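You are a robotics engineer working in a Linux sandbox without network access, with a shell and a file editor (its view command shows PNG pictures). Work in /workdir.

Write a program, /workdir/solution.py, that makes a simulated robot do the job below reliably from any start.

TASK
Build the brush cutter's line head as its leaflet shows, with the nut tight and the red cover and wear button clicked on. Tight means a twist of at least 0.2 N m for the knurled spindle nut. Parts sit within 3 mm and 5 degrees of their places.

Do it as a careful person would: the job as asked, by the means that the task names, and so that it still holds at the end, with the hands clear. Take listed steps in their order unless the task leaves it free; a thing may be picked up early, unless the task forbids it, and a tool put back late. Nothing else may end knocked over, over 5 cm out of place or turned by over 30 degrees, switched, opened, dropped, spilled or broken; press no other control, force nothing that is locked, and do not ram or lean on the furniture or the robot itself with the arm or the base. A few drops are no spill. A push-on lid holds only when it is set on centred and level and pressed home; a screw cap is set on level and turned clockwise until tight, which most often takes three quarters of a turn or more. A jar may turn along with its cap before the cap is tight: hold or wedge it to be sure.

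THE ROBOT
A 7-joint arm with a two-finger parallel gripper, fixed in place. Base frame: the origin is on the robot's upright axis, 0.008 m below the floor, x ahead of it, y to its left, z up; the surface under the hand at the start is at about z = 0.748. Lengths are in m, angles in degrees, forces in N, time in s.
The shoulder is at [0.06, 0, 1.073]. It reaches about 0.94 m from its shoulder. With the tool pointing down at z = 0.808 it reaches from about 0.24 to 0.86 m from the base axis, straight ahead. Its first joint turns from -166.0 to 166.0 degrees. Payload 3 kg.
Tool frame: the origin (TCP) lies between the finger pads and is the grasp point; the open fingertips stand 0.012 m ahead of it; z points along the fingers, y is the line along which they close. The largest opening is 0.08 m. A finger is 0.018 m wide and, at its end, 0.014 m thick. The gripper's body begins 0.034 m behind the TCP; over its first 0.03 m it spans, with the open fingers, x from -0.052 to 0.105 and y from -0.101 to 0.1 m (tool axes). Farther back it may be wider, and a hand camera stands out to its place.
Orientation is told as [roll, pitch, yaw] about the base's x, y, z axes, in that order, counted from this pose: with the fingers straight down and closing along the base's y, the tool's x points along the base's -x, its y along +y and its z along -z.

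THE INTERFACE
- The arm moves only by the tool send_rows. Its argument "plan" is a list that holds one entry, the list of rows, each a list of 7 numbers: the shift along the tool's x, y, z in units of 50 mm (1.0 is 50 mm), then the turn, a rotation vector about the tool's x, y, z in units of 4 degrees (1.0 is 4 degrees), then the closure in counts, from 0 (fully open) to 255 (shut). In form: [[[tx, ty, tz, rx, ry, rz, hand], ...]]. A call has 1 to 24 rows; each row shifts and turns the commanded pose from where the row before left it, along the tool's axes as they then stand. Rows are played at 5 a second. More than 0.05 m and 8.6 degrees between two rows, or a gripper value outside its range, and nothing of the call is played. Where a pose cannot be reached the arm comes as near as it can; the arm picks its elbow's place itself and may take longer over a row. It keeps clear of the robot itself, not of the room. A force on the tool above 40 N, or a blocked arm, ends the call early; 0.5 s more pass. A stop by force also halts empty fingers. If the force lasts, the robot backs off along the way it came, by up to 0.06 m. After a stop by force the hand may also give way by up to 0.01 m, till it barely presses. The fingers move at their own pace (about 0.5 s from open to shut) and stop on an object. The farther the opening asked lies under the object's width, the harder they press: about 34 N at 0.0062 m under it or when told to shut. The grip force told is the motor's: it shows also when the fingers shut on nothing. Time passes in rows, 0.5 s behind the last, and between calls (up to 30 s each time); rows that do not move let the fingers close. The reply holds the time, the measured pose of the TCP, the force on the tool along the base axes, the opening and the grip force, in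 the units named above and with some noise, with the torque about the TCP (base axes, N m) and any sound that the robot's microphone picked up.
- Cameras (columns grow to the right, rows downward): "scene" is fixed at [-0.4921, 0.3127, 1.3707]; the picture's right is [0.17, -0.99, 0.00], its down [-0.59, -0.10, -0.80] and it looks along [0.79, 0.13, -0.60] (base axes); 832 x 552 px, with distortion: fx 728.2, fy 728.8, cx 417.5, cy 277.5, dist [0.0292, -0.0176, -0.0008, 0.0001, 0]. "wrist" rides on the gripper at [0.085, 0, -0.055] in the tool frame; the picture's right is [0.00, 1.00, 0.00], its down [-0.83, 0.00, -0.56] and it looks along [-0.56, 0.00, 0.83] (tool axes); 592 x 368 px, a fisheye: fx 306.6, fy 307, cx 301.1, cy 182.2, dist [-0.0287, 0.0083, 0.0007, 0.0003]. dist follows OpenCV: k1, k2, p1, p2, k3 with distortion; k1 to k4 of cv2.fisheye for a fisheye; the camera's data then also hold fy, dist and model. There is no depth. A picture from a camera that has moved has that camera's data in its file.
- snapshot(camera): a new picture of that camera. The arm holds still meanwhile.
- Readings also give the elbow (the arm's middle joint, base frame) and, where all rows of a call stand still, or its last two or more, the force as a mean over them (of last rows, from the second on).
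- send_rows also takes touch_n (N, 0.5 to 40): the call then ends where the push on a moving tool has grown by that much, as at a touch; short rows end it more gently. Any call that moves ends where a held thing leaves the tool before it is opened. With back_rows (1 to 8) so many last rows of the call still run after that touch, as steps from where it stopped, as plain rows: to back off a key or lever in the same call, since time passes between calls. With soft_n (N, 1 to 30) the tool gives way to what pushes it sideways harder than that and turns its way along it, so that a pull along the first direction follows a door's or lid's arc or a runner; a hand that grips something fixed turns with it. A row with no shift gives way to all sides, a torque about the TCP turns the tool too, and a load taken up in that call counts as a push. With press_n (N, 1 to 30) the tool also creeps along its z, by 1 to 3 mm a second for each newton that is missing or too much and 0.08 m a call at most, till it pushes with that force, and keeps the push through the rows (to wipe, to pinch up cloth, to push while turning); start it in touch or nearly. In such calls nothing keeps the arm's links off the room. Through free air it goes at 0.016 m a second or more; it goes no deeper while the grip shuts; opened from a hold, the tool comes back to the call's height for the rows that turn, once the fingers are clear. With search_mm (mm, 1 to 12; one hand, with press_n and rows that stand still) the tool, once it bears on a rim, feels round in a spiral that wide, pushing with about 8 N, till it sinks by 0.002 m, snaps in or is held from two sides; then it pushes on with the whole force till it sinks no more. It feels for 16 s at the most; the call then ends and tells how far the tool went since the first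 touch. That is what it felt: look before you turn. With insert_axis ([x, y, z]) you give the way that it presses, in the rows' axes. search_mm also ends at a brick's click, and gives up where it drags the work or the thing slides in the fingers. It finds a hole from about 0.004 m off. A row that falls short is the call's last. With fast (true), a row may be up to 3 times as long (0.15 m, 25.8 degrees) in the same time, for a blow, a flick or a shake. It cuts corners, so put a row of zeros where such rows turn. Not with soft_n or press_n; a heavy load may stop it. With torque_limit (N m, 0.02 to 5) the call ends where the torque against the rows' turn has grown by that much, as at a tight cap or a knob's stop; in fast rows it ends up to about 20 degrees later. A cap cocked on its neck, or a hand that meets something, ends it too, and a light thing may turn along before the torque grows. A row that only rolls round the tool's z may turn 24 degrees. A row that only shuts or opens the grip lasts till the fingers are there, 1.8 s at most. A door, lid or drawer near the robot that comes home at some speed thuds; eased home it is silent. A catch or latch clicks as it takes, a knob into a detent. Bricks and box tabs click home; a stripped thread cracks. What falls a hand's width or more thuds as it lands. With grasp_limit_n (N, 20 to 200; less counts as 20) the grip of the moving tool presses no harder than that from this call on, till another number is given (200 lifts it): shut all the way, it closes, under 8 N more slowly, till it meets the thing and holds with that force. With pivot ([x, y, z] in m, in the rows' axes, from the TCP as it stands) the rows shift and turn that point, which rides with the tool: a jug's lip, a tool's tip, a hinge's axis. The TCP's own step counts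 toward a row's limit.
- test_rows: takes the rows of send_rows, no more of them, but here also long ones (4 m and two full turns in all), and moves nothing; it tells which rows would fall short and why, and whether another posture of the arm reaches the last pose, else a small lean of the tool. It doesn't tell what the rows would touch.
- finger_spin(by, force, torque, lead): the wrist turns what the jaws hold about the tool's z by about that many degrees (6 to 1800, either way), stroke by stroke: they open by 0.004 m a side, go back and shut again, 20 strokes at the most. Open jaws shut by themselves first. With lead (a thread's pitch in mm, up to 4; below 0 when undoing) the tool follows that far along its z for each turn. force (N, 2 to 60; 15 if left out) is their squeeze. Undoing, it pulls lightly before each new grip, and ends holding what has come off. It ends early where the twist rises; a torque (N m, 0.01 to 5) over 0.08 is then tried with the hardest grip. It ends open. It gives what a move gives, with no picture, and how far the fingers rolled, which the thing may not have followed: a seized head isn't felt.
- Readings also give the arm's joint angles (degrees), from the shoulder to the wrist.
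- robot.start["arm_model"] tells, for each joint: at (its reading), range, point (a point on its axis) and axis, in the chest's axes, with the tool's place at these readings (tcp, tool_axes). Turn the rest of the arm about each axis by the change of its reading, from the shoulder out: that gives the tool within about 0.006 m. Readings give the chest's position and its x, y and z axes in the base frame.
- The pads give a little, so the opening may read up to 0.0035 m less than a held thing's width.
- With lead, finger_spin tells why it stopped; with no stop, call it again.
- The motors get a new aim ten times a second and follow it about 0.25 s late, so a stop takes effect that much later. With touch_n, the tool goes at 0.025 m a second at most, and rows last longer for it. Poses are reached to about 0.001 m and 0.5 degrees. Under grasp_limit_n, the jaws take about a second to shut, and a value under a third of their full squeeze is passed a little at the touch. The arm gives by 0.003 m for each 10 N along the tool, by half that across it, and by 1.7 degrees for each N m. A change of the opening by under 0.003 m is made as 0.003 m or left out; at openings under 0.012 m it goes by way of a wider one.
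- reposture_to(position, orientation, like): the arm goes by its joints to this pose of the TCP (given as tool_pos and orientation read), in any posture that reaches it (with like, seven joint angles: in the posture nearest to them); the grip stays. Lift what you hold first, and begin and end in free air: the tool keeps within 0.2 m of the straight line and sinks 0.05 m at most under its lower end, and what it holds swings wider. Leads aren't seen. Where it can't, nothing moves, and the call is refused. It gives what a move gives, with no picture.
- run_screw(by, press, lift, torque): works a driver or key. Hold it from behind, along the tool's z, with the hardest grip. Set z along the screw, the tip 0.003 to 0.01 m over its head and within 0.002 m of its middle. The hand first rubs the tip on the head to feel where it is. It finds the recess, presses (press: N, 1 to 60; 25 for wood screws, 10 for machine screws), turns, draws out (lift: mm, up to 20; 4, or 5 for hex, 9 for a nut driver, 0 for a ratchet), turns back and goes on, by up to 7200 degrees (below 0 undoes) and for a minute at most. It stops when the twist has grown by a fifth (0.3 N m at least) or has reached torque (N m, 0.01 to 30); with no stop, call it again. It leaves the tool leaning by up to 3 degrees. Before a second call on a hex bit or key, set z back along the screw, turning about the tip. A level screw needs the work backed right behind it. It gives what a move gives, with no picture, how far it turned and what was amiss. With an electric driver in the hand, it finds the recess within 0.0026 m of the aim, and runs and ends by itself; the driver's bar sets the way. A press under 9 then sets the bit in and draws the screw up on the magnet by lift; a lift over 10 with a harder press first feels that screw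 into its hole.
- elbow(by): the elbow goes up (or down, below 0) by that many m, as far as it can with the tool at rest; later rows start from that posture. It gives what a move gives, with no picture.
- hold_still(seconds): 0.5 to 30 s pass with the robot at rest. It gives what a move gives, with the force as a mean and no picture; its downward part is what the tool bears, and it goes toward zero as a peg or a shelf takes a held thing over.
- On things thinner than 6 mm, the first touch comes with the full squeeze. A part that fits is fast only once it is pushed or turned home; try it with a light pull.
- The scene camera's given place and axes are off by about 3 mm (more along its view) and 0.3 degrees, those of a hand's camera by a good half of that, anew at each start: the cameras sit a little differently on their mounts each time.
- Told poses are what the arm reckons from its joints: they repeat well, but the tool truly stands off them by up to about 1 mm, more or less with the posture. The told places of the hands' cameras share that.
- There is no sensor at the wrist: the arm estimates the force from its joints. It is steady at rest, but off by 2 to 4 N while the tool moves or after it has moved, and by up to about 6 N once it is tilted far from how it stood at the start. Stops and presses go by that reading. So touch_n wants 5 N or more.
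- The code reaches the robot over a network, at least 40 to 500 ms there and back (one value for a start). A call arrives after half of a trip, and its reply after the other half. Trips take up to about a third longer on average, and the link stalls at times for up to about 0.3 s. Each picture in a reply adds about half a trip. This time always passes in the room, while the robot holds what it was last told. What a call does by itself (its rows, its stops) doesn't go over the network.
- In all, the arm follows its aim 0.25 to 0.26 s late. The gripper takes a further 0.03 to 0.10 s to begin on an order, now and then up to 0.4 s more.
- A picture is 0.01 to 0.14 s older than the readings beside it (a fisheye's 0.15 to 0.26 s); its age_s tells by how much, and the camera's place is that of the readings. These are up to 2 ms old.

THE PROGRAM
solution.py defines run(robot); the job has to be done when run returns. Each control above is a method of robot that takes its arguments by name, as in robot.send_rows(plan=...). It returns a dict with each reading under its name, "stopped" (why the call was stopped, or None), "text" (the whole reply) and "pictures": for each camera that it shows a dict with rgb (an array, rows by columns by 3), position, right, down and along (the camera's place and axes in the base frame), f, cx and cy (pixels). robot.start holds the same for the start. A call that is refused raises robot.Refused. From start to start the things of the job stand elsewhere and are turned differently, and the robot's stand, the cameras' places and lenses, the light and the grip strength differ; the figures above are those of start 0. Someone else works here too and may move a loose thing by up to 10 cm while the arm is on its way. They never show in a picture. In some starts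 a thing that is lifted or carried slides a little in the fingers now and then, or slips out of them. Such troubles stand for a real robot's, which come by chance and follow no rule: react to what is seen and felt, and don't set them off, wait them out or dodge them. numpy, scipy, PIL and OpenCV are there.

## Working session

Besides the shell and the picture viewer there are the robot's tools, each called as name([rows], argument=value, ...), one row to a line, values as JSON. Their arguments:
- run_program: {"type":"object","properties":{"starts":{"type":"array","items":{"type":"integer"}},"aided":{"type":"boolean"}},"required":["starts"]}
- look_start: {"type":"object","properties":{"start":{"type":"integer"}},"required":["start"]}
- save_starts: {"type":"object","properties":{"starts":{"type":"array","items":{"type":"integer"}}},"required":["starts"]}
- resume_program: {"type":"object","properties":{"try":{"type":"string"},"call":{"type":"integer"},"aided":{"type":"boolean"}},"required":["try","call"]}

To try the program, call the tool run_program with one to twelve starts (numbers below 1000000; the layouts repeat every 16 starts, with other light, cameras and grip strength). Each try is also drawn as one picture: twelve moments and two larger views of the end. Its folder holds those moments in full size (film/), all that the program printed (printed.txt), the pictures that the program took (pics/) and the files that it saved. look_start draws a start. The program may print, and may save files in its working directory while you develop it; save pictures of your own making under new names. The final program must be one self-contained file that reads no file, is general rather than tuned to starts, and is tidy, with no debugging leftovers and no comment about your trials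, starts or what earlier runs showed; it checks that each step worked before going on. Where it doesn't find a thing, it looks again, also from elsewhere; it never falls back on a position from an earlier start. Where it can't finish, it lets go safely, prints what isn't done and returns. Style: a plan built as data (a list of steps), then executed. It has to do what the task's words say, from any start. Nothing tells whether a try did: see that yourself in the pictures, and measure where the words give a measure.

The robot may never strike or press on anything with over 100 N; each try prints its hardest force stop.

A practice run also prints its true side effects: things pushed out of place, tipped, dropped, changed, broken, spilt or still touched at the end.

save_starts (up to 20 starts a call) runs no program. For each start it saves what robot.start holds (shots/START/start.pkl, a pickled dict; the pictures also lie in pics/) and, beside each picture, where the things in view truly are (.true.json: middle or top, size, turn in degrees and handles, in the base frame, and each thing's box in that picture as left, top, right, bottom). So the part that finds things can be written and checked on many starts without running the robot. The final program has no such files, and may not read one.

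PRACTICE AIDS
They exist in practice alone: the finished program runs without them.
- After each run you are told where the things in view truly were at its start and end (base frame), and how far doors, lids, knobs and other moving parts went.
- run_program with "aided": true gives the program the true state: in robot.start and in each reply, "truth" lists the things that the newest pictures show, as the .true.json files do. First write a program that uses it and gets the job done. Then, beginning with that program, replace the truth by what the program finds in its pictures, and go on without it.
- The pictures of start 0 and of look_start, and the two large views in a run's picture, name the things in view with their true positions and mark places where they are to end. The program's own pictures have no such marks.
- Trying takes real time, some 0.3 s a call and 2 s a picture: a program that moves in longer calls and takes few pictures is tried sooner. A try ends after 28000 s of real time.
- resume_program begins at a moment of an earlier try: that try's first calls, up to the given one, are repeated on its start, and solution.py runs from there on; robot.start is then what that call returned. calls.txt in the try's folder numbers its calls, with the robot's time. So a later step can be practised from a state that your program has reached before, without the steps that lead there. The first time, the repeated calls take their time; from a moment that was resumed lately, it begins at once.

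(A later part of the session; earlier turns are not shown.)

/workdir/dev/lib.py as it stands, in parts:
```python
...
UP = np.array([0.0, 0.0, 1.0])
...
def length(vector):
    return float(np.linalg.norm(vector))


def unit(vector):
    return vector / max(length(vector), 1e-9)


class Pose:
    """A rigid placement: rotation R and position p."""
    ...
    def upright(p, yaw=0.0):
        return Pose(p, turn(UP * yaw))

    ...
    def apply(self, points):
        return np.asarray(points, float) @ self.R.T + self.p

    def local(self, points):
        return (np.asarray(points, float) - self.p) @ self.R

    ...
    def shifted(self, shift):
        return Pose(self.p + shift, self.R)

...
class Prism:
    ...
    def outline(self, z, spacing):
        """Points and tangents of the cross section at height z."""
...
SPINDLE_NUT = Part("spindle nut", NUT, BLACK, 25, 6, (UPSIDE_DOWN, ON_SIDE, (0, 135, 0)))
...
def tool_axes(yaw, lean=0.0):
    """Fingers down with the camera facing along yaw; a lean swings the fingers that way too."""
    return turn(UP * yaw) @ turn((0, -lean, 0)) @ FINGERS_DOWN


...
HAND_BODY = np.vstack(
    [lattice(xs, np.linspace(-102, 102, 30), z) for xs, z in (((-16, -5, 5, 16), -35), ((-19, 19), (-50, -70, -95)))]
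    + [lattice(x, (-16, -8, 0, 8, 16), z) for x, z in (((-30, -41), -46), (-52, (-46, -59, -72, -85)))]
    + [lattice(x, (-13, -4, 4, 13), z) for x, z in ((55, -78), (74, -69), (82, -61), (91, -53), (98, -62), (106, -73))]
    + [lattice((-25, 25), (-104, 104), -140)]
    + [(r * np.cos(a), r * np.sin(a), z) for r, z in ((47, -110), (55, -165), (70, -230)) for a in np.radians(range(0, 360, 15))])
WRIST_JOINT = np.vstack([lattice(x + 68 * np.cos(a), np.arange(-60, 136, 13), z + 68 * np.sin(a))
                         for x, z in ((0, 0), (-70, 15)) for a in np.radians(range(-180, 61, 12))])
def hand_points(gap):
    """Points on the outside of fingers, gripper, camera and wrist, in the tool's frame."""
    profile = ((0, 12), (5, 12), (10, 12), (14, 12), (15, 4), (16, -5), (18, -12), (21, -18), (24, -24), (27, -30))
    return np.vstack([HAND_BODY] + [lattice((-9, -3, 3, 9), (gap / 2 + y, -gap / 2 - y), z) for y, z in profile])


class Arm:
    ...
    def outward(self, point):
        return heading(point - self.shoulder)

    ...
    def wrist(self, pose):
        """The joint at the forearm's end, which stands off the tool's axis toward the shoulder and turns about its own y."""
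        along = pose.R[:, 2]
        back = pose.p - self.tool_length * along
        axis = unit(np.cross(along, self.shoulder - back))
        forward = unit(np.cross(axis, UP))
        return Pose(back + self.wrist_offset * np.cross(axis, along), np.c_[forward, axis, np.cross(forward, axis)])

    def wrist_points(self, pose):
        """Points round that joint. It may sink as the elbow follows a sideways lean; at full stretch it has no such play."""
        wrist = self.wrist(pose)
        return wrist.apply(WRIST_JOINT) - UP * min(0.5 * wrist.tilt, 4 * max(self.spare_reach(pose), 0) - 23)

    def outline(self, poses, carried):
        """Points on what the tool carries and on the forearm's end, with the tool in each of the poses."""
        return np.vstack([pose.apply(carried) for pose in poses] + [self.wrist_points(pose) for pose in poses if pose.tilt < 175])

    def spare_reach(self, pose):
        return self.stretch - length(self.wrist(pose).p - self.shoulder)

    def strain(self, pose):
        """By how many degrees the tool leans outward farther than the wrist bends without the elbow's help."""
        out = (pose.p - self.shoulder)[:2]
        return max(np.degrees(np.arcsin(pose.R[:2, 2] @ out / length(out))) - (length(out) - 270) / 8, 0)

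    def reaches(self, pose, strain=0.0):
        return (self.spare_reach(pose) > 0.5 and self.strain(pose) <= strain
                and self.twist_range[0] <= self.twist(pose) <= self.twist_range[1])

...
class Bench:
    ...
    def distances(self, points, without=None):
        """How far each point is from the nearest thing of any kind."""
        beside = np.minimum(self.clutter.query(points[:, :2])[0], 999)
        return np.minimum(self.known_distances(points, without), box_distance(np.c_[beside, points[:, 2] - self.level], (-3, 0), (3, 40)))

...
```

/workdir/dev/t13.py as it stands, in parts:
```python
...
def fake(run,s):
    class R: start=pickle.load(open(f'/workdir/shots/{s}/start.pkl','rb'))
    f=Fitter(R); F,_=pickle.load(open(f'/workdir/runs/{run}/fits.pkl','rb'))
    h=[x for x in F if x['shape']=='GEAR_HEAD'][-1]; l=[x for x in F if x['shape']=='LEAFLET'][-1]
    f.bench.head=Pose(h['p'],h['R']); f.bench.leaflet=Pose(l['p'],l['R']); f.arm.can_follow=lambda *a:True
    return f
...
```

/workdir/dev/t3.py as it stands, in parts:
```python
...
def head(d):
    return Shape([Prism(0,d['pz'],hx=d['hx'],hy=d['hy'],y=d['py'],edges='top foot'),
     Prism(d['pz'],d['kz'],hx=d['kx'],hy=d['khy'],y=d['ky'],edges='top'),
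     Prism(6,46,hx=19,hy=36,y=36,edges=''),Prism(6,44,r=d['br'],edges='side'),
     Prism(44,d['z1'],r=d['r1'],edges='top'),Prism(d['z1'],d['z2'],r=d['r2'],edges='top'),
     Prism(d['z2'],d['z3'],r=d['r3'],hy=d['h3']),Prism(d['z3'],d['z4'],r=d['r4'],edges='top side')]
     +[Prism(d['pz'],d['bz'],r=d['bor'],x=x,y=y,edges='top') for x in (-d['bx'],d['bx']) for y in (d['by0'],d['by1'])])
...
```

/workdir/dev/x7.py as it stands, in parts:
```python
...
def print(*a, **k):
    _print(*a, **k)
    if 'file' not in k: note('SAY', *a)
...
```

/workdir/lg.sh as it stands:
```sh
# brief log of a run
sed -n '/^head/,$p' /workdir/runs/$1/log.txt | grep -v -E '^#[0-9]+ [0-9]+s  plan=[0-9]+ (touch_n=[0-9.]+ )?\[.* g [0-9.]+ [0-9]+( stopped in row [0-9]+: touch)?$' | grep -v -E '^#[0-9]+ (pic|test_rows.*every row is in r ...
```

```bash
cd /workdir/dev && cat > t30.py <<'E'
from t13 import *
f=fake('035_start108',12); b=f.bench
print(b.head.p,b.head.yaw,'leaflet',b.head.local(b.leaflet.p),b.leaflet.yaw-b.head.yaw,'shoulder',b.head.local(f.arm.shoulder))
pose=Pose.upright(b.head.apply((-252,273,0))); b.loose[SPINDLE_NUT]=pose
print(length((pose.p-f.arm.shoulder)[:2]), f.arm.stretch,f.arm.tool_length,f.arm.wrist_offset, f.arm.shoulder[2]-b.level)
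a=f.arm; out=a.outward(pose.p)
for lean in (-30,-34,-38,-40,-42,-46,-50,-55,-60,-65,-70,30,38,45,50):
  for tips in (1.5,6,10):
    r=np.radians(abs(lean)); t=Pose(pose.p+UP*(tips+12*np.cos(r)+9*np.sin(r)),tool_axes(out+(179 if lean<0 else 0),lean))
    back=-unit(t.R[:,2]*(1,1,0))
    short=next(s for s in np.arange(0,200,.5) if a.spare_reach(t.shifted(s*back))>0.5)
    t=t.shifted(short*back); H=hand_points(41); P=a.outline([t],H); d=b.distances(P,SPINDLE_NUT); n=len(H); i=d[:n].argmin(); j=n+d[n:].argmin()
    print(lean,tips,'short',short,'strain %.0f'%a.strain(t),'hand',round(d[i],1),H[i],b.head.local(P[i]),'knuckle',round(d[j],1),b.head.local(P[j]),'low',round(P[:n,2].min()-b.level),round(P[n:,2].min()-b.level))
print(a.twist_range)
E
python3 t30.py
```

```text
[613.21 312.55 739.4 ] -47.35033446404948 leaflet [ 46.77 182.27   5.22] 0.6314616857535782 shoulder [-145.07 -618.65  333.52]
898.050091361964 719.3201478674581 207.00579 88.02787888222058 333.5000092831607
-30 1.5 short 23.0 strain 0 hand -23.8 [-16. 102. -35.] [-145.   229.3   38.7] knuckle 98.9 [-175.87  133.68  133.05] low 2 103
-30 6 short 22.0 strain 0 hand -23.7 [-16. 102. -35.] [-145.1  230.3   43.2] knuckle 99.9 [-175.98  134.67  136.92] low 6 107
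-30 10 short 21.0 strain 0 hand -23.6 [-16. 102. -35.] [-145.2   231.29   47.2 ] knuckle 101.1 [-176.09  135.66  140.89] low 10 111
-34 1.5 short 17.5 strain 0 hand -23.4 [-16. 102. -35.] [-145.41  233.3    36.55] knuckle 95.5 [-175.27  130.29  120.33] low 2 90
-34 6 short 16.5 strain 0 hand -23.3 [-16. 102. -35.] [-145.51  234.3    41.05] knuckle 96.4 [-175.38  131.27  123.86] low 6 93
-34 10 short 15.5 strain 0 hand -23.2 [-16. 102. -35.] [-145.61  235.29   45.05] knuckle 97.3 [-175.49  132.26  127.52] low 10 97
-38 1.5 short 13.5 strain 0 hand -23.8 [-19. 102. -50.] [-144.5   224.43   44.2 ] knuckle 92.0 [-174.54  126.33  106.5 ] low 2 75
-38 6 short 12.0 strain 0 hand -23.0 [-16. 102. -35.] [-145.83  237.46   38.73] knuckle 93.2 [-174.71  127.81  111.58] low 6 80
-38 10 short 11.0 strain 0 hand -22.9 [-16. 102. -35.] [-145.94  238.46   42.73] knuckle 94.0 [-174.83  128.8   114.92] low 10 84
-40 1.5 short 12.0 strain 0 hand -24.2 [-19. 102. -50.] [-144.56  224.99   42.57] knuckle 90.3 [-174.13  124.23   99.51] low 2 68
-40 6 short 10.5 strain 0 hand -24.0 [-19. 102. -50.] [-144.71  226.48   47.07] knuckle 91.5 [-174.3  125.7  104.4] low 6 73
-40 10 short 9.5 strain 0 hand -23.1 [-19. 102. -50.] [-144.81  227.48   51.07] knuckle 92.2 [-174.42  126.69  107.58] low 10 76
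-42 1.5 short 10.5 strain 0 hand -24.1 [-19. 102. -50.] [-144.62  225.6    40.89] knuckle 89.1 [-173.72  122.37   93.8 ] low 2 62
-42 6 short 9.5 strain 0 hand -24.0 [-19. 102. -50.] [-144.72  226.6    45.39] knuckle 89.6 [-173.84  123.35   96.59] low 6 64
-42 10 short 8.0 strain 0 hand -23.9 [-19. 102. -50.] [-144.88  228.09   49.39] knuckle 90.8 [-174.01  124.83  101.5 ] low 10 69
-46 1.5 short 9.5 strain 0 hand -24.2 [-19. 102. -50.] [-144.56  225.02   37.38] knuckle 85.8 [-172.65  117.46   78.75] low 2 45
-46 6 short 8.0 strain 0 hand -24.0 [-19. 102. -50.] [-144.71  226.51   41.88] knuckle 86.7 [-172.84  118.93   83.03] low 6 50
-46 10 short 6.5 strain 0 hand -23.9 [-19. 102. -50.] [-144.87  228.     45.88] knuckle 87.7 [-173.02  120.4    87.57] low 10 54
-50 1.5 short 10.0 strain 0 hand -24.3 [-19. 102. -50.] [-144.37  223.18   33.69] knuckle 82.8 [-171.31  112.16   63.56] low 2 29
-50 6 short 8.0 strain 0 hand -24.1 [-19. 102. -50.] [-144.58  225.17   38.19] knuckle 84.0 [-171.56  114.11   69.28] low 6 35
-50 10 short 6.5 strain 0 hand -24.0 [-19. 102. -50.] [-144.73  226.66   42.19] knuckle 84.8 [-171.76  115.58   73.43] low 10 39
-55 1.5 short 12.5 strain 0 hand -24.7 [-19. 102. -50.] [-143.98  219.36   28.87] knuckle 79.8 [-169.    105.34   45.75] low 0 8
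-55 6 short 10.5 strain 0 hand -24.5 [-19. 102. -50.] [-144.19  221.35   33.37] knuckle 80.7 [-169.3   107.27   50.87] low 4 13
-55 10 short 9.0 strain 0 hand -24.4 [-19. 102. -50.] [-144.34  222.84   37.37] knuckle 81.3 [-169.54  108.72   54.51] low 8 17
-60 1.5 short 17.5 strain 0 hand -24.5 [-19. 102. -50.] [-143.38  213.44   23.84] knuckle 77.4 [-165.04   98.3    28.63] low -7 -15
-60 6 short 15.5 strain 0 hand -24.0 [-19. 102. -50.] [-143.58  215.43   28.34] knuckle 78.0 [-165.48  100.17   33.07] low -2 -10
-60 10 short 14.0 strain 0 hand -23.6 [-16. 102. -35.] [-145.21  231.34   27.44] knuckle 78.3 [-165.82  101.56   36.12] low 2 -7
-65 1.5 short 25.5 strain 0 hand -24.6 [-16. 102. -35.] [-144.02  219.73   15.02] knuckle 71.1 [-126.41  -50.62    4.89] low -13 -47
-65 6 short 23.0 strain 0 hand -24.4 [-16. 102. -35.] [-144.27  222.21   19.52] knuckle 72.9 [-128.42  -48.79    9.86] low -8 -40
-65 10 short 21.5 strain 0 hand -24.3 [-16. 102. -35.] [-144.43  223.71   23.52] knuckle 74.4 [-129.89  -47.79   11.91] low -4 -36
-70 1.5 short 33.0 strain 0 hand -25.3 [-16. 102. -35.] [-143.27  212.39   11.  ] knuckle 0.7 [-56.68  70.7    4.83] low -19 -24
-70 6 short 31.5 strain 0 hand -25.2 [-16. 102. -35.] [-143.42  213.88   15.5 ] knuckle -23.3 [ -1.71  -0.03 -14.58] low -15 -43
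-70 10 short 30.0 strain 0 hand -25.0 [-16. 102. -35.] [-143.57  215.37   19.5 ] knuckle -2.1 [-50.01 -33.46   3.87] low -11 -62
30 1.5 short 23.0 strain 0 hand -24.5 [  16. -102.  -35.] [-144.25  231.18   38.7 ] knuckle 98.6 [-174.84  133.48  132.2 ] low 2 105
30 6 short 22.0 strain 0 hand -24.4 [  16. -102.  -35.] [-144.37  232.17   43.2 ] knuckle 99.7 [-174.96  134.47  136.07] low 6 108
30 10 short 21.0 strain 0 hand -24.3 [  16. -102.  -35.] [-144.49  233.16   47.2 ] knuckle 100.8 [-175.07  135.46  140.04] low 10 112
38 1.5 short 13.5 strain 0 hand -25.1 [  19. -102.  -50.] [-143.67  226.31   44.2 ] knuckle 91.7 [-173.93  125.95  105.27] low 2 78
38 6 short 12.0 strain 0 hand -24.5 [  19. -102.  -50.] [-143.85  227.8    48.7 ] knuckle 92.9 [-174.11  127.44  110.36] low 6 83
38 10 short 11.0 strain 0 hand -23.5 [  16. -102.  -35.] [-145.35  240.31   42.73] knuckle 93.8 [-174.23  128.44  113.71] low 10 86
45 1.5 short 9.5 strain 0 hand -25.0 [  19. -102.  -50.] [-143.78  227.27   38.27] knuckle 86.4 [-173.01  118.2    81.23] low -11 54
45 6 short 8.0 strain 0 hand -24.8 [  19. -102.  -50.] [-143.96  228.76   42.77] knuckle 87.3 [-173.18  119.69   85.63] low -6 58
45 10 short 7.0 strain 0 hand -24.7 [  19. -102.  -50.] [-144.08  229.75   46.77] knuckle 87.8 [-173.3   120.68   88.38] low -2 61
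50 1.5 short 10.0 strain 0 hand -25.2 [  19. -102.  -50.] [-143.52  225.06   33.69] knuckle 82.5 [-172.17  111.21   61.27] low -20 34
50 6 short 8.0 strain 0 hand -25.0 [  19. -102.  -50.] [-143.76  227.05   38.19] knuckle 83.6 [-172.41  113.2    67.02] low -15 39
50 10 short 6.5 strain 0 hand -24.8 [  19. -102.  -50.] [-143.94  228.54   42.19] knuckle 84.4 [-172.58  114.69   71.21] low -11 44
(-104.0, 194.0)
```

View /workdir/runs/035_start108/film.png

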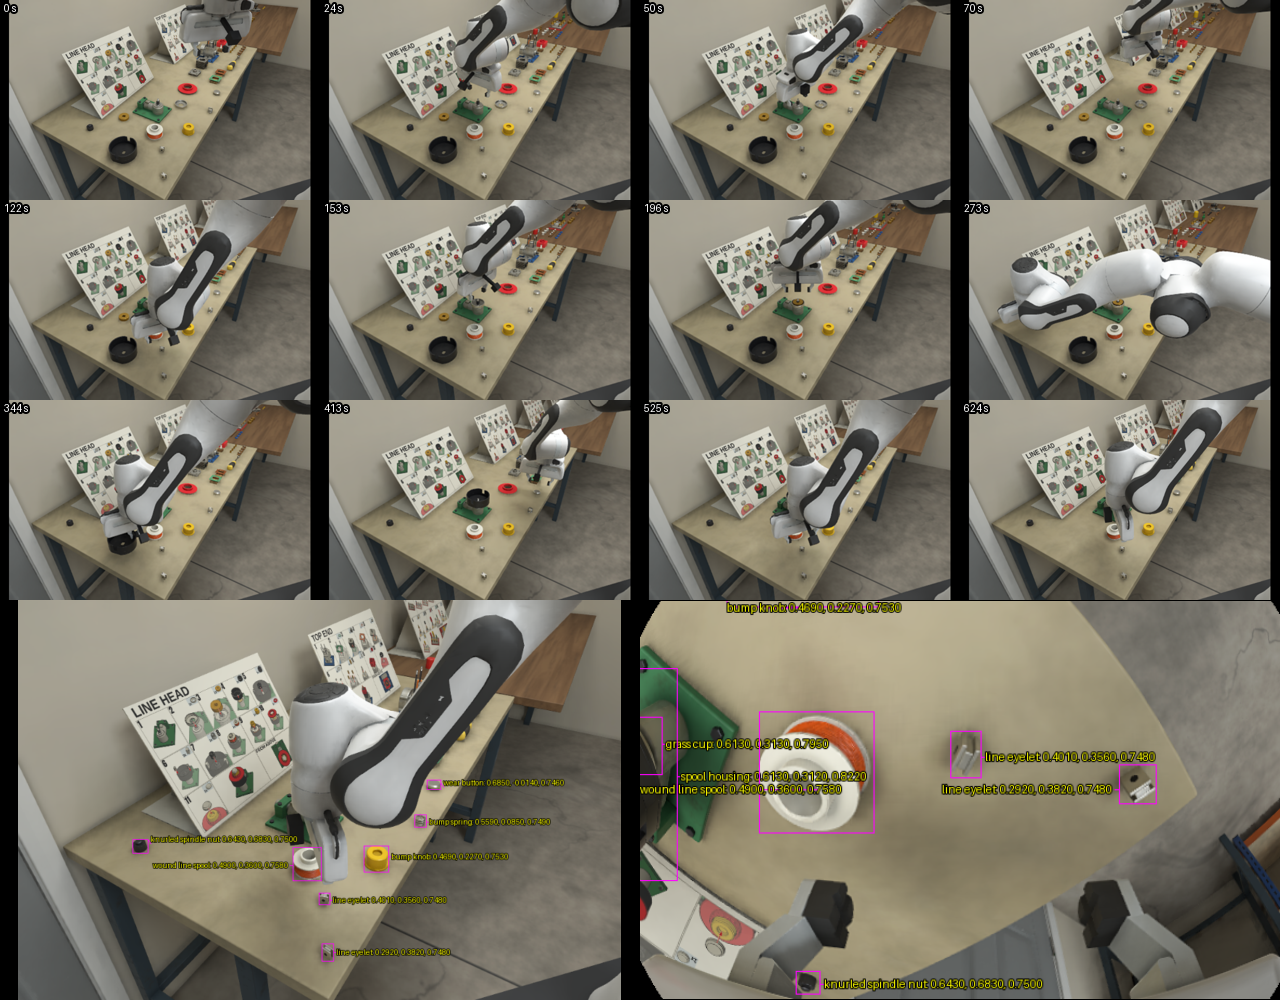

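```bash
cd /workdir/dev && cat > t31.py <<'E'
from t13 import *
f=fake('035_start108',12); b=f.bench; a=f.arm
for dist in (480,600,720,820):
  p=a.shoulder+np.array([dist,0,0]); p[2]=b.level
  for lean,h in ((33,16.5),(39,21.5),(-48,16.2),(-54,21.5)):
    r=[]
    for tw in range(-90,195,30):
        t=Pose(p+h*UP,tool_axes(tw,lean))
        r.append('%4d/%3d%s'%(a.wrist_points(t)[:,2].min()-b.level,a.wrist(t).apply(WRIST_JOINT)[:,2].min()-b.level,' ' if a.reaches(t,12) else 'x'))
    print(dist,'%3d'%lean,'hand %.1f'%(t.apply(HAND_BODY)[:,2].min()-b.level),*r)
E
python3 t31.py; cd ..; grep -h "TAKE" runs/0[23]*/log.txt | grep -E "lean (-48|33)" | head -40
```

```text
480  33 hand 11.4   63/ 79    40/ 56    28/ 41    74/ 74    61/ 74    80/ 97   102/117   124/136   147/154   170/170 
480  39 hand 5.4   51/ 69    26/ 46     8/ 25    59/ 59x   50/ 66    73/ 93    95/113   118/132   143/151   170/170 
480 -48 hand 8.3   72/ 93    94/110   121/130   152/152    98/107    53/ 70    22/ 43    -1/ 21   -25/ -1x   21/ 21x
480 -54 hand 6.5   63/ 86    84/102   112/122   146/146    86/ 96    40/ 58     9/ 32   -11/ 13   -30/ -3x    4/  4x
600  33 hand 11.4   59/ 75    36/ 53    29/ 41    74/ 74    60/ 72    77/ 93    98/114   121/133   146/153   170/170 
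600  39 hand 5.4   46/ 64    21/ 41     7/ 23    59/ 59    46/ 61    68/ 88    91/109   114/129   141/150   170/170 
600 -48 hand 8.3   66/ 88    89/107   118/128   152/152    93/103    47/ 64    14/ 36   -10/ 13   -32/-10    21/ 21 
600 -54 hand 6.5   56/ 80    78/ 98   109/120   169/146x   80/ 91    32/ 51     0/ 25   -21/  4   -44/-17     4/  4x
720  33 hand 11.4   56/ 72    35/ 51    30/ 41    74/ 74    59/ 70    75/ 91    96/112   119/132   175/152x  193/170x
720  39 hand 5.4   42/ 61    18/ 37     7/ 22    59/ 59    44/ 59    65/ 84    88/106   150/127x  172/149x  193/170x
720 -48 hand 8.3   62/ 84   127/104x  150/127x  175/152x  123/100x   83/ 60x    9/ 31   -15/  8   -35/-14    21/ 21 
720 -54 hand 6.5   52/ 77   118/ 95x  141/118x  169/146x  111/ 88x   69/ 46x   -4/ 19   -27/ -1   -50/-25     4/  4 
820  33 hand 11.4   93/ 70x   34/ 50    30/ 41    74/ 74    59/ 70    73/ 89   133/110x  154/131x  174/151x  193/170x
820  39 hand 5.4   82/ 59x   17/ 36     8/ 22    59/ 59    43/ 58    63/ 82   128/105x  149/126x  171/148x  193/170x
820 -48 hand 8.3  105/ 82x  125/102x  149/126x  175/152x  121/ 98x   80/ 57x   52/ 29x  -18/  5   -36/-16    21/ 21 
820 -54 hand 6.5   97/ 74x  116/ 93x  140/117x  169/146x  108/ 85x   66/ 43x   39/ 16x  -31/ -4   -53/-29     4/  4 
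TAKE first eyelet [-299.   70.    0.] tilt 0 lean 33 twist -3 w 10 cost 33
TAKE first eyelet [-247.   86.    8.] tilt 90 lean 33 twist 43 w 10 cost 65
TAKE second eyelet [-231.  -81.    0.] tilt 0 lean -48 twist -81 w 17 cost 56
TAKE second eyelet [-235.  -89.    5.] tilt 90 lean -48 twist 18 w 17 cost 56
TAKE bump spring [303. -38.  -0.] tilt 0 lean 33 twist -19 w 22 cost 37
TAKE bump spring [234. -32.  10.] tilt 90 lean 33 twist 74 w 21 cost 49
TAKE first eyelet [ 11. -71.   0.] tilt 0 lean 33 twist -50 w 10 cost 84
TAKE first eyelet [ 135. -171.    8.] tilt 90 lean 33 twist 101 w 10 cost 43
TAKE first eyelet [ 86. -76.   0.] tilt 0 lean 33 twist 77 w 10 cost 52
TAKE first eyelet [ 115. -125.    8.] tilt 90 lean 33 twist 159 w 10 cost 61
TAKE first eyelet [ 115. -126.    8.] tilt 90 lean -48 twist -22 w 10 cost 76
TAKE second eyelet [-272.  -94.    0.] tilt 0 lean 33 twist -80 w 17 cost 53
TAKE second eyelet [-201. -123.    5.] tilt 90 lean 33 twist 148 w 17 cost 58
TAKE second eyelet [-201. -125.    5.] tilt 90 lean 33 twist 149 w 17 cost 123
TAKE second eyelet [-196. -112.    5.] tilt 90 lean 33 twist -32 w 17 cost 36
TAKE second eyelet [-197. -112.    5.] tilt 90 lean 33 twist -33 w 17 cost 36
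TAKE second eyelet [-204. -130.    5.] tilt 90 lean 33 twist 150 w 17 cost 89
TAKE second eyelet [-203. -131.    5.] tilt 90 lean 33 twist 151 w 17 cost 136
TAKE second eyelet [-197. -111.    5.] tilt 90 lean 33 twist -29 w 17 cost 39
TAKE second eyelet [-197. -112.    5.] tilt 90 lean 33 twist -29 w 17 cost 39
TAKE bump spring [-109.  -39.    0.] tilt 0 lean 33 twist -8 w 22 cost 46
TAKE first eyelet [ 149. -121.    5.] tilt 90 lean 33 twist -63 w 17 cost 39
TAKE first eyelet [ 127. -119.    5.] tilt 90 lean 33 twist -64 w 17 cost 56
TAKE first eyelet [ 128. -119.    5.] tilt 90 lean 33 twist -62 w 17 cost 64
TAKE first eyelet [ 132. -119.    5.] tilt 90 lean 33 twist -64 w 17 cost 45
TAKE second eyelet [ 128. -117.    5.] tilt 90 lean 33 twist -64 w 17 cost 56
TAKE second eyelet [ 133. -117.    5.] tilt 90 lean 33 twist -64 w 17 cost 54
TAKE wear button [106.  42.  15.] tilt 180 lean 33 twist 98 w 34 cost 43
TAKE wear button [102.  42.  15.] tilt 180 lean 33 twist 92 w 34 cost 42
TAKE wear button [187.  37.  17.] tilt 90 lean 33 twist -83 w 34 cost 53
TAKE wear button [190.  36.  17.] tilt 90 lean 33 twist -89 w 34 cost 113
TAKE wear button [174.  44.  17.] tilt 90 lean 33 twist 98 w 34 cost 43
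TAKE bump spring [170.  20.  11.] tilt 90 lean 33 twist 125 w 21 cost 46
TAKE bump spring [166.  27.  10.] tilt 90 lean 33 twist 119 w 21 cost 45
TAKE wear button [174. -52.  15.] tilt 180 lean 33 twist 6 w 34 cost 34
TAKE wear button [179. -33.  17.] tilt 90 lean 33 twist 46 w 34 cost 38
TAKE wear button [174. -36.  17.] tilt 90 lean 33 twist 72 w 34 cost 40
TAKE wear button [178. -29.  17.] tilt 90 lean 33 twist 46 w 34 cost 38
TAKE wear button [175. -36.  17.] tilt 90 lean 33 twist 71 w 34 cost 40
TAKE wear button [178. -29.  17.] tilt 90 lean 33 twist 46 w 34 cost 38
```

```bash
cd /workdir; sh lg.sh 035_start111 | sed -n '/TAKE wear button/,$p' | head -40; grep -n "" runs/035_start111/calls.txt | sed -n '1,3p'
```

```text
TAKE wear button [-81.  -8.  -0.] tilt 0 lean 12 twist -87 w 33 cost 26
  bias 33 0.70 [-0.46  0.23 -0.    0.   -0.15 -0.  ] true [-0.  -0.4 -0.2] 0
#97 221s  plan=21 [564.8, 383.8, 807.9] [0.1, -7.7, 6.1] F [-0.6, 0.8, 0.0] Tz -0.11 g 0.0 28 stopped in row 8: the held thing left the tool; the commanded pose is now the measured one
SAY Trying to keep the wear button in reach: it slipped out of the fingers.
SEARCH wear button
  UNKNOWN wear button [-139.  -64.    8.] tilt 180 pic 36
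EXAMINE wear button 38 [-139.  -65.    8.] 0.64 tilt 180
TAKE spool housing [-188.  -17.   -0.] tilt 0 lean 0 twist -24 w 4 cost 9
  bias 40 0.79 [-0.44  0.46 -0.04 -0.    0.19  0.  ] true [-0.5 -0.3  0.3] 0
  slip 41 0.75 [ 0.    0.19  0.26 -0.    0.09  0.  ] true [-0.6  0.8 -0.2] 0
  over 0.3 [ 0.14 -0.89]
INSPECT spool housing 0.84 [ 0.1  -0.2  -0.35] 0.1 true (array([ 0.4, -1. ,  0.2]), 0)
TAKE spindle nut [-285. -180.   -0.] tilt 0 lean 0 twist 2 w 25 cost 0
  bias 45 0.69 [-0.48 -0.02  0.45  0.   -0.01  0.  ] true [-0.1 -0.1 -0.3] 0
  slip 46 0.57 [ 0.77  0.23 -0.42  0.   -0.06  0.  ] true [ 0.2 -0.7 -0.7] 0
  over 7.1 [0.1  0.61]
  twist 0.36
INSPECT spindle nut 0.75 [ 0.06 -0.53 -0.27] -0.0 true (array([ 0.4, -1. ,  0.3]), 0)
INSPECT spool housing 0.89 [ 0.11 -0.33 -0.13] -0.3 true (array([ 0.4, -1. ,  0.2]), 0)
TAKE first eyelet [  99. -146.    0.] tilt 0 lean 0 twist -54 w 10 cost 7
  bias 52 0.67 [ 0.2   0.3  -0.51  0.    0.01  0.  ] true [ 0.2 -0.2 -0.5] 0
  slip 53 0.65 [-0.43  0.05  2.13 -0.   -0.08  0.  ] true [0.6 0.2 1.1] 0
  over -0.3 [-0.42  0.05]
INSPECT first eyelet 0.72 [-0.18 -0.36  0.02] -0.3 true (array([-0.1, -0.4,  1. ]), 0)
TAKE second eyelet [-256.  113.   -0.] tilt 0 lean 0 twist -30 w 10 cost 12
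  bias 57 0.57 [ 0.32  0.1   0.07 -0.   -0.02  0.  ] true [-0.   0.1 -0.5] 0
  slip 58 0.58 [-0.56  0.12 -0.24  0.   -0.03  0.  ] true [ 0.4 -0.5 -0.5] 0
  over 20.2 [0.54 0.34]
  over 0.3 [0.05 0.25]
INSPECT second eyelet 0.71 [0.41 0.19 0.03] -1.2 true (array([-0.1, -0.2,  1. ]), 0)
TAKE bump spring [237. -22.   0.] tilt 0 lean 0 twist -2 w 22 cost 1
  bias 62 0.51 [-0.69  0.14  0.03  0.    0.04  0.  ] true [ 0.7 -0.8 -0.6] 0
  slip 63 0.48 [ 0.37 -0.19  0.26  0.    0.1  -0.  ] true [-0.1 -0.2 -0. ] 0
  over 0.7 [-0.18 -0.39]
INSPECT bump spring 0.78 [-0.05 -0.26  0.27] -0.0 true (array([ 0.4, -1. ,  0.6]), 0)
TAKE line spool [139.  20.  -0.] tilt 0 lean 0 twist -10 w 36 cost 1
  bias 67 0.71 [-0.12  0.31 -0.32  0.    0.12 -0.  ] true [-0.2  0.4  0.1] 0
  slip 68 0.70 [-0.3   0.19  0.28 -0.    0.07  0.  ] true [-0.9 -0.2  0.2] 0
  over 0.2 [ 0.01 -0.53]
INSPECT line spool 0.77 [-0.03  0.05 -0.39] -0.1 true (array([ 0.3,  0.4, -0.1]), 0)
1:1 5.7 s send_rows
2:2 6.0 s snapshot
3:3 12.4 s send_rows
```

```bash
cd /workdir; sh lg.sh 035_start111 | sed -n '/INSPECT spool cover/,$p' | head -60 | cut -c1-260; grep -l "TAKE wear button .*tilt 180" runs/*/log.txt; grep -n -B3 -A3 "TAKE wear button .*tilt 180" runs/035_start111/log.txt | head -30 | cut -c1-200
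```

```text
INSPECT spool cover 0.88 [ 0.27 -0.12 -0.35] -0.0 true (array([ 0.4, -1. , -0.1]), 0)
TAKE wear button [-138.  -65.   15.] tilt 180 lean 33 twist 2 w 34 cost 33
  bias 82 0.69 [ 0.24 -0.03 -0.4   0.    0.12 -0.  ] true [-0.7 -0.6  0.2] 180
TAKE wear button [-163.  -53.   17.] tilt 90 lean 33 twist 20 w 34 cost 35
SEARCH wear button
  UNKNOWN wear button [-146.  -84.    8.] tilt 180 pic 86
EXAMINE wear button 88 [-145.  -84.    8.] 0.61 tilt 180
TAKE wear button [-146.  -84.   15.] tilt 180 lean 33 twist -4 w 34 cost 33
  bias 90 0.66 [-0.35  0.19  0.22  0.   -0.06 -0.  ] true [-0.3 -0.4 -0.1] 180
TAKE wear button [-162.  -73.   17.] tilt 90 lean 33 twist 14 w 34 cost 34
SEARCH wear button
  UNKNOWN wear button [-156. -109.    8.] tilt 180 pic 94
EXAMINE wear button 96 [-155. -108.    8.] 0.63 tilt 180
TAKE wear button [-156. -108.   15.] tilt 180 lean 33 twist 4 w 34 cost 33
  bias 98 0.69 [-0.39 -0.31  0.22 -0.    0.05  0.  ] true [-0.5 -0.1  0.1] 180
TAKE wear button [-163.  -93.   17.] tilt 90 lean 33 twist 24 w 34 cost 35
SEARCH wear button
  UNKNOWN wear button [-141. -126.    8.] tilt 180 pic 102
EXAMINE wear button 104 [-141. -126.    8.] 0.64 tilt 180
TAKE wear button [-142. -126.   15.] tilt 180 lean 33 twist 3 w 34 cost 33
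  bias 106 0.65 [ 0.21  0.08 -0.08  0.    0.13 -0.  ] true [ 0.  -0.1 -0.3] 180
TAKE wear button [-143. -113.   17.] tilt 90 lean 33 twist 23 w 34 cost 35
SAY Trying to fit the wear button: it could not be taken the right way.
SEARCH wear button
  UNKNOWN wear button [-127. -144.    8.] tilt 180 pic 110
EXAMINE wear button 112 [-126. -144.    8.] 0.64 tilt 180
TAKE wear button [-126. -144.   15.] tilt 180 lean 33 twist 20 w 34 cost 35
  bias 114 0.62 [-0.5  -0.13  0.21  0.    0.08 -0.  ] true [-0.2 -0.1 -0.1] 180
TAKE wear button [-124. -134.   17.] tilt 90 lean 33 twist 41 w 34 cost 37
SEARCH wear button
  UNKNOWN wear button [-101. -160.    8.] tilt 180 pic 118
EXAMINE wear button 120 [-100. -161.    8.] 0.64 tilt 180
TAKE wear button [-101. -161.   15.] tilt 180 lean 33 twist 29 w 34 cost 36
  bias 122 0.57 [-0.53  0.34  0.34 -0.    0.02  0.  ] true [-0.4  0.4  0. ] 180
TAKE wear button [-105. -154.   17.] tilt 90 lean 33 twist 50 w 34 cost 38
SEARCH wear button
  UNKNOWN wear button [ -75. -179.    8.] tilt 180 pic 126
EXAMINE wear button 128 [ -75. -180.    8.] 0.65 tilt 180
TAKE wear button [ -75. -180.   15.] tilt 180 lean 33 twist 33 w 34 cost 36
  bias 130 0.56 [ 0.01  0.17 -0.06 -0.   -0.13  0.  ] true [-0.2 -0.5 -0.1] 180
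TAKE wear button [ -85. -155.   17.] tilt 90 lean 33 twist 53 w 34 cost 38
SEARCH wear button
  UNKNOWN wear button [ -57. -177.    8.] tilt 180 pic 134
EXAMINE wear button 136 [ -56. -177.    8.] 0.68 tilt 180
TAKE wear button [ -57. -178.   15.] tilt 180 lean 33 twist 28 w 34 cost 36
  bias 138 0.66 [ 0.39 -0.04 -0.11 -0.    0.19  0.  ] true [-0.5 -0.3  0.1] 180
TAKE wear button [ -66. -156.   17.] tilt 90 lean 33 twist 68 w 34 cost 40
SAY Trying to fit the wear button: it could not be taken the right way.
TAKE wear button [ -39. -181.   -0.] tilt 0 lean 0 twist 1 w 33 cost 0
  bias 147 0.42 [-0.36  0.81  0.51  0.   -0.02  0.  ] true [-2.5  0.4 -0.2] 180
  slip 148 0.42 [-0.24 -1.    0.62  0.   -0.06  0.  ] true [-2.4 -1.   0.4] 180
  over 5.3 [0.01 0.41]
  over 5.5 [ 0.18 -0.29]
  over 5.5 [-0.6   0.79]
  over 5.5 [1.12 0.15]
  over 5.4 [-0.6 -0.1]
  over 5.6 [-0.01 -0.79]
  over 5.4 [0.68 0.56]
  over 5.3 [-0.13  1.31]
  over 5.4 [-0.95 -1.17]
runs/030_start101/log.txt
runs/030_start104/log.txt
runs/035_start111/log.txt
418-#356 pic 80
419-INSPECT spool cover 0.88 [ 0.27 -0.12 -0.35] -0.0 true (array([ 0.4, -1. , -0.1]), 0)
420-#357 test_rows every row is in reach
421:TAKE wear button [-138.  -65.   15.] tilt 180 lean 33 twist 2 w 34 cost 33
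422-#358 687s  plan=14 [512.6, 398.6, 816.9] [0.0, -32.8, 43.4] F [-2.5, 0.5, 1.8] Tz -0.14 g 49.5 0
423-#359 pic 81
424-#360 688s  plan=2 [511.8, 398.7, 780.8] [0.0, -32.8, 43.4] F [-0.6, 0.0, 2.2] Tz 0.0 g 49.5 0
--
452-#384 pic 88
453-EXAMINE wear button 88 [-145.  -84.    8.] 0.61 tilt 180
454-#385 test_rows every row is in reach
455:TAKE wear button [-146.  -84.   15.] tilt 180 lean 33 twist -4 w 34 cost 33
456-#386 752s  plan=13 [493.8, 390.8, 816.5] [-0.1, -33.1, 37.5] F [-1.0, -1.0, 1.5] Tz 0.01 g 48.4 0
457-#387 pic 89
458-#388 753s  plan=2 [493.9, 390.3, 779.6] [-0.1, -33.1, 37.5] F [-0.1, -1.1, 1.6] Tz 0.03 g 48.4 0
--
486-#412 pic 96
487-EXAMINE wear button 96 [-155. -108.    8.] 0.63 tilt 180
488-#413 test_rows every row is in reach
489:TAKE wear button [-156. -108.   15.] tilt 180 lean 33 twist 4 w 34 cost 33
490-#414 816s  plan=10 [468.8, 381.1, 816.5] [0.4, -32.8, 47.0] F [0.1, 0.4, 1.0] Tz -0.08 g 48.4 0
491-#415 pic 97
492-#416 818s  plan=2 [469.0, 382.0, 780.6] [0.0, -33.1, 47.3] F [-0.5, -0.6, 0.9] Tz 0.0 g 48.4 0
--
520-#440 pic 104
521-EXAMINE wear button 104 [-141. -126.    8.] 0.64 tilt 180
522-#441 test_rows every row is in reach
523:TAKE wear button [-142. -126.   15.] tilt 180 lean 33 twist 3 w 34 cost 33
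524-#442 879s  plan=10 [465.5, 359.5, 816.5] [-0.2, -33.0, 44.2] F [-1.0, 1.3, 1.0] Tz -0.07 g 48.4 0
525-#443 pic 105
```

```bash
cd /workdir; for r in 030_start101 030_start104; do echo == $r; sh lg.sh $r | grep -B8 -A26 -m1 "TAKE wear button .*tilt 180" | cut -c1-220; done
```

```text
== 030_start101
  over -0.5 [0.38 0.26]
INSPECT bump knob 0.70 [0.08 0.85 0.09] -0.0 true (array([0.8, 0.1, 0. ]), 0)
TAKE spool cover [277. -46.   0.] tilt 0 lean 0 twist -2 w 53 cost 0
  bias 74 0.74 [-0.08  0.43 -0.25 -0.   -0.08 -0.  ] true [-0.1 -0.4 -0.2] 0
  slip 75 0.69 [-0.13  0.02  0.14  0.   -0.15  0.  ] true [ 0.6 -0.6 -0.6] 0
  over 1.3 [ 0.25 -0.64]
#351 588s  plan=15 press_n=30 [560.5, 251.9, 854.5] [0.0, -0.1, 23.4] F [-9.7, -5.4, 30.2] Tz 0.07 g 53.8 35 heard: snap
INSPECT spool cover 0.87 [ 0.22 -0.45 -0.42] 0.0 true (array([ 0.1, -0.7,  0.2]), 0)
TAKE wear button [106.  42.  15.] tilt 180 lean 33 twist 98 w 34 cost 43
TAKE wear button [102.  42.  15.] tilt 180 lean 33 twist 92 w 34 cost 42
  bias 80 0.42 [ 1.73 -0.05  2.63  0.   -0.01 -0.  ] true [ 2.2  0.3 -2. ] 0
TAKE wear button [187.  37.  17.] tilt 90 lean 33 twist -83 w 34 cost 53
#382 639s  plan=12 touch_n=8 [714.5, 158.3, 761.4] [0.4, -32.8, -75.5] F [-1.3, 1.9, 1.3] Tz 0.03 g 48.7 0 the forearm leant on something, up to 12 N
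SAY Trying to fit the wear button: the fingers did not get round it.
#383 640s  plan=1 [714.1, 158.3, 760.8] [0.2, -32.7, -75.3] F [-1.1, 2.1, 1.3] Tz 0.09 g 54.6 0 the forearm leant on something, up to 12 N
#384 641s  plan=4 [712.8, 157.1, 803.3] [-0.2, -32.8, -75.2] F [-0.9, 1.1, -1.1] Tz -0.13 g 54.6 0 the forearm leant on something, up to 12 N
TAKE wear button [190.  36.  17.] tilt 90 lean 33 twist -89 w 34 cost 113
#389 647s  plan=12 touch_n=8 [716.8, 160.0, 773.9] [1.2, -32.8, -67.3] F [-0.9, 0.0, 0.4] Tz 0.08 g 49.6 0 the forearm leant on something, up to 46 N hardest press of base, trunk or arm so far: 45 N stopped in row 11: th
SAY Trying to fit the wear button: the fingers did not get round it.
#390 648s  plan=1 [717.0, 159.7, 774.0] [1.3, -32.7, -67.3] F [-1.1, -0.1, -0.5] Tz 0.08 g 55.7 0 the forearm leant on something, up to 7 N hardest press of base, trunk or arm so far: 45 N
#391 650s  plan=4 [716.6, 159.6, 818.5] [1.2, -32.8, -67.3] F [0.4, 0.7, -1.2] Tz -0.17 g 55.7 0 the forearm leant on something, up to 5 N hardest press of base, trunk or arm so far: 45 N
#392 655s  plan=22 [445.4, 449.9, 922.8] [-0.2, 0.1, 49.4] F [1.2, 0.1, -0.6] Tz 0.13 g 55.7 0 hardest press of base, trunk or arm so far: 45 N
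#394 658s  plan=9 [275.6, 281.6, 923.5] [0.2, 0.2, 52.5] F [0.9, 1.7, -0.4] Tz -0.13 g 55.7 0 hardest press of base, trunk or arm so far: 45 N
#396 660s  plan=8 [394.8, 133.7, 923.1] [-0.1, 0.0, 21.8] F [-1.4, 1.8, -0.4] Tz -0.02 g 55.7 0 hardest press of base, trunk or arm so far: 45 N
#398 663s  plan=8 [541.3, 3.8, 923.4] [0.1, 0.3, 0.4] F [-0.7, 0.5, -0.1] Tz 0.0 g 55.7 0 hardest press of base, trunk or arm so far: 45 N
#400 665s  plan=8 [679.9, 120.7, 922.7] [-0.2, -0.1, 10.7] F [-0.4, 1.5, -1.3] Tz -0.01 g 55.7 0 hardest press of base, trunk or arm so far: 45 N
#402 668s  plan=8 [550.1, 270.6, 922.7] [0.0, -0.1, 28.8] F [-0.1, -0.3, -0.5] Tz -0.16 g 55.7 0 hardest press of base, trunk or arm so far: 45 N
#404 677s  plan=15 [839.2, -41.1, 812.0] [-0.1, -0.2, -42.8] F [0.5, 0.9, -0.3] Tz 0.03 g 55.7 0 hardest press of base, trunk or arm so far: 45 N
#406 680s  plan=14 [840.0, -37.9, 812.2] [0.0, 0.0, 37.1] F [-0.9, 0.6, 0.9] Tz -0.1 g 55.7 0 hardest press of base, trunk or arm so far: 45 N
EXAMINE wear button 90 [403.  -1.   7.] 0.33 tilt 90
#408 685s  plan=14 [852.9, -27.0, 812.3] [-0.1, -0.1, -41.6] F [-0.4, 1.3, -1.2] Tz 0.02 g 55.7 0 hardest press of base, trunk or arm so far: 45 N
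#410 689s  plan=14 [853.2, -24.1, 812.4] [0.3, 0.0, 38.1] F [-0.6, 1.0, -0.6] Tz 0.02 g 55.7 0 hardest press of base, trunk or arm so far: 45 N
EXAMINE wear button 92 [402.  17.   8.] 0.20 tilt 0
#412 694s  plan=15 [868.8, -47.6, 811.6] [0.2, -12.1, -44.2] F [-0.3, 1.7, 0.2] Tz -0.18 g 55.7 0 hardest press of base, trunk or arm so far: 45 N
#414 698s  plan=14 [867.7, -62.5, 811.6] [-0.1, -11.8, 36.1] F [-0.5, 0.3, -0.3] Tz -0.11 g 55.7 0 hardest press of base, trunk or arm so far: 45 N
== 030_start104
  over -1.4 [0.61 0.69]
INSPECT bump knob 0.67 [1.04 0.71 0.72] -0.0 true (array([ 1.1,  0.6, -0.5]), 0)
TAKE spool cover [  60. -129.    0.] tilt 0 lean 0 twist 7 w 53 cost 1
  bias 100 0.72 [-0.41  0.34 -0.37 -0.    0.07  0.  ] true [-0.6  0.8 -0.7] 0
  slip 101 0.64 [-0.01 -0.43  0.33  0.    0.11 -0.  ] true [-0.4  0.1 -0. ] 0
  over 1.4 [0.15 0.25]
#447 845s  plan=15 press_n=30 [305.0, 519.4, 853.0] [0.0, -0.3, 65.0] F [-4.1, -11.1, 28.9] Tz 0.17 g 53.9 40 heard: snap
INSPECT spool cover 0.83 [ 0.48  0.29 -0.44] 0.0 true (array([0.1, 0.5, 0.7]), 0)
TAKE wear button [174. -52.  15.] tilt 180 lean 33 twist 6 w 34 cost 34
  bias 105 0.45 [-1.32 -0.51 -1.72  0.   -0.   -0.  ] true [ 2.2  0.6 -1.4] 0
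TAKE wear button [179. -33.  17.] tilt 90 lean 33 twist 46 w 34 cost 38
TAKE wear button [174. -36.  17.] tilt 90 lean 33 twist 72 w 34 cost 40
TAKE wear button [178. -29.  17.] tilt 90 lean 33 twist 46 w 34 cost 38
TAKE wear button [175. -36.  17.] tilt 90 lean 33 twist 71 w 34 cost 40
TAKE wear button [178. -29.  17.] tilt 90 lean 33 twist 46 w 34 cost 38
TAKE wear button [175. -36.  17.] tilt 90 lean 33 twist 71 w 34 cost 40
TAKE wear button [178. -29.  17.] tilt 90 lean 33 twist 46 w 34 cost 38
SAY Trying to fit the wear button: it could not be taken the right way.
TAKE wear button [174. -35.  17.] tilt 90 lean 33 twist 71 w 34 cost 40
TAKE wear button [179. -30.  17.] tilt 90 lean 33 twist 46 w 34 cost 38
TAKE wear button [174. -35.  17.] tilt 90 lean 33 twist 71 w 34 cost 40
TAKE wear button [178. -29.  17.] tilt 90 lean 33 twist 46 w 34 cost 38
TAKE wear button [175. -35.  17.] tilt 90 lean 33 twist 71 w 34 cost 40
TAKE wear button [178. -29.  17.] tilt 90 lean 33 twist 46 w 34 cost 38
TAKE wear button [175. -35.  17.] tilt 90 lean 33 twist 71 w 34 cost 40
TAKE wear button [177. -28.  17.] tilt 90 lean 33 twist 46 w 34 cost 38
SAY Trying to fit the wear button: it could not be taken the right way.
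EXAMINE wear button 128 [177. -36.   8.] 0.59 tilt 90
TAKE wear button [180. -45.  17.] tilt 90 lean -48 twist 49 w 34 cost 60
  bias 130 0.66 [-5.14 -0.26  3.62  0.   -0.18 -0.  ] true [-0.7 -0.3 -0. ] 90
TAKE wear button [180. -20.   0.] tilt 0 lean 0 twist -2 w 33 cost 0
  bias 132 0.84 [-0.47  0.09 -0.   -0.   -0.22 -0.  ] true [-0.6  0.5  0. ] 0
  slip 133 0.75 [-0.16  0.1   0.38 -0.    0.21  0.  ] true [-0.6 -0.   0.2] 0
  over 2.0 [-0.14  0.68]
#567 1018s  plan=15 press_n=30 [304.8, 520.5, 882.7] [0.0, -0.3, 64.9] F [-3.2, -6.9, 29.0] Tz 0.15 g 0.0 27 heard: snap
```

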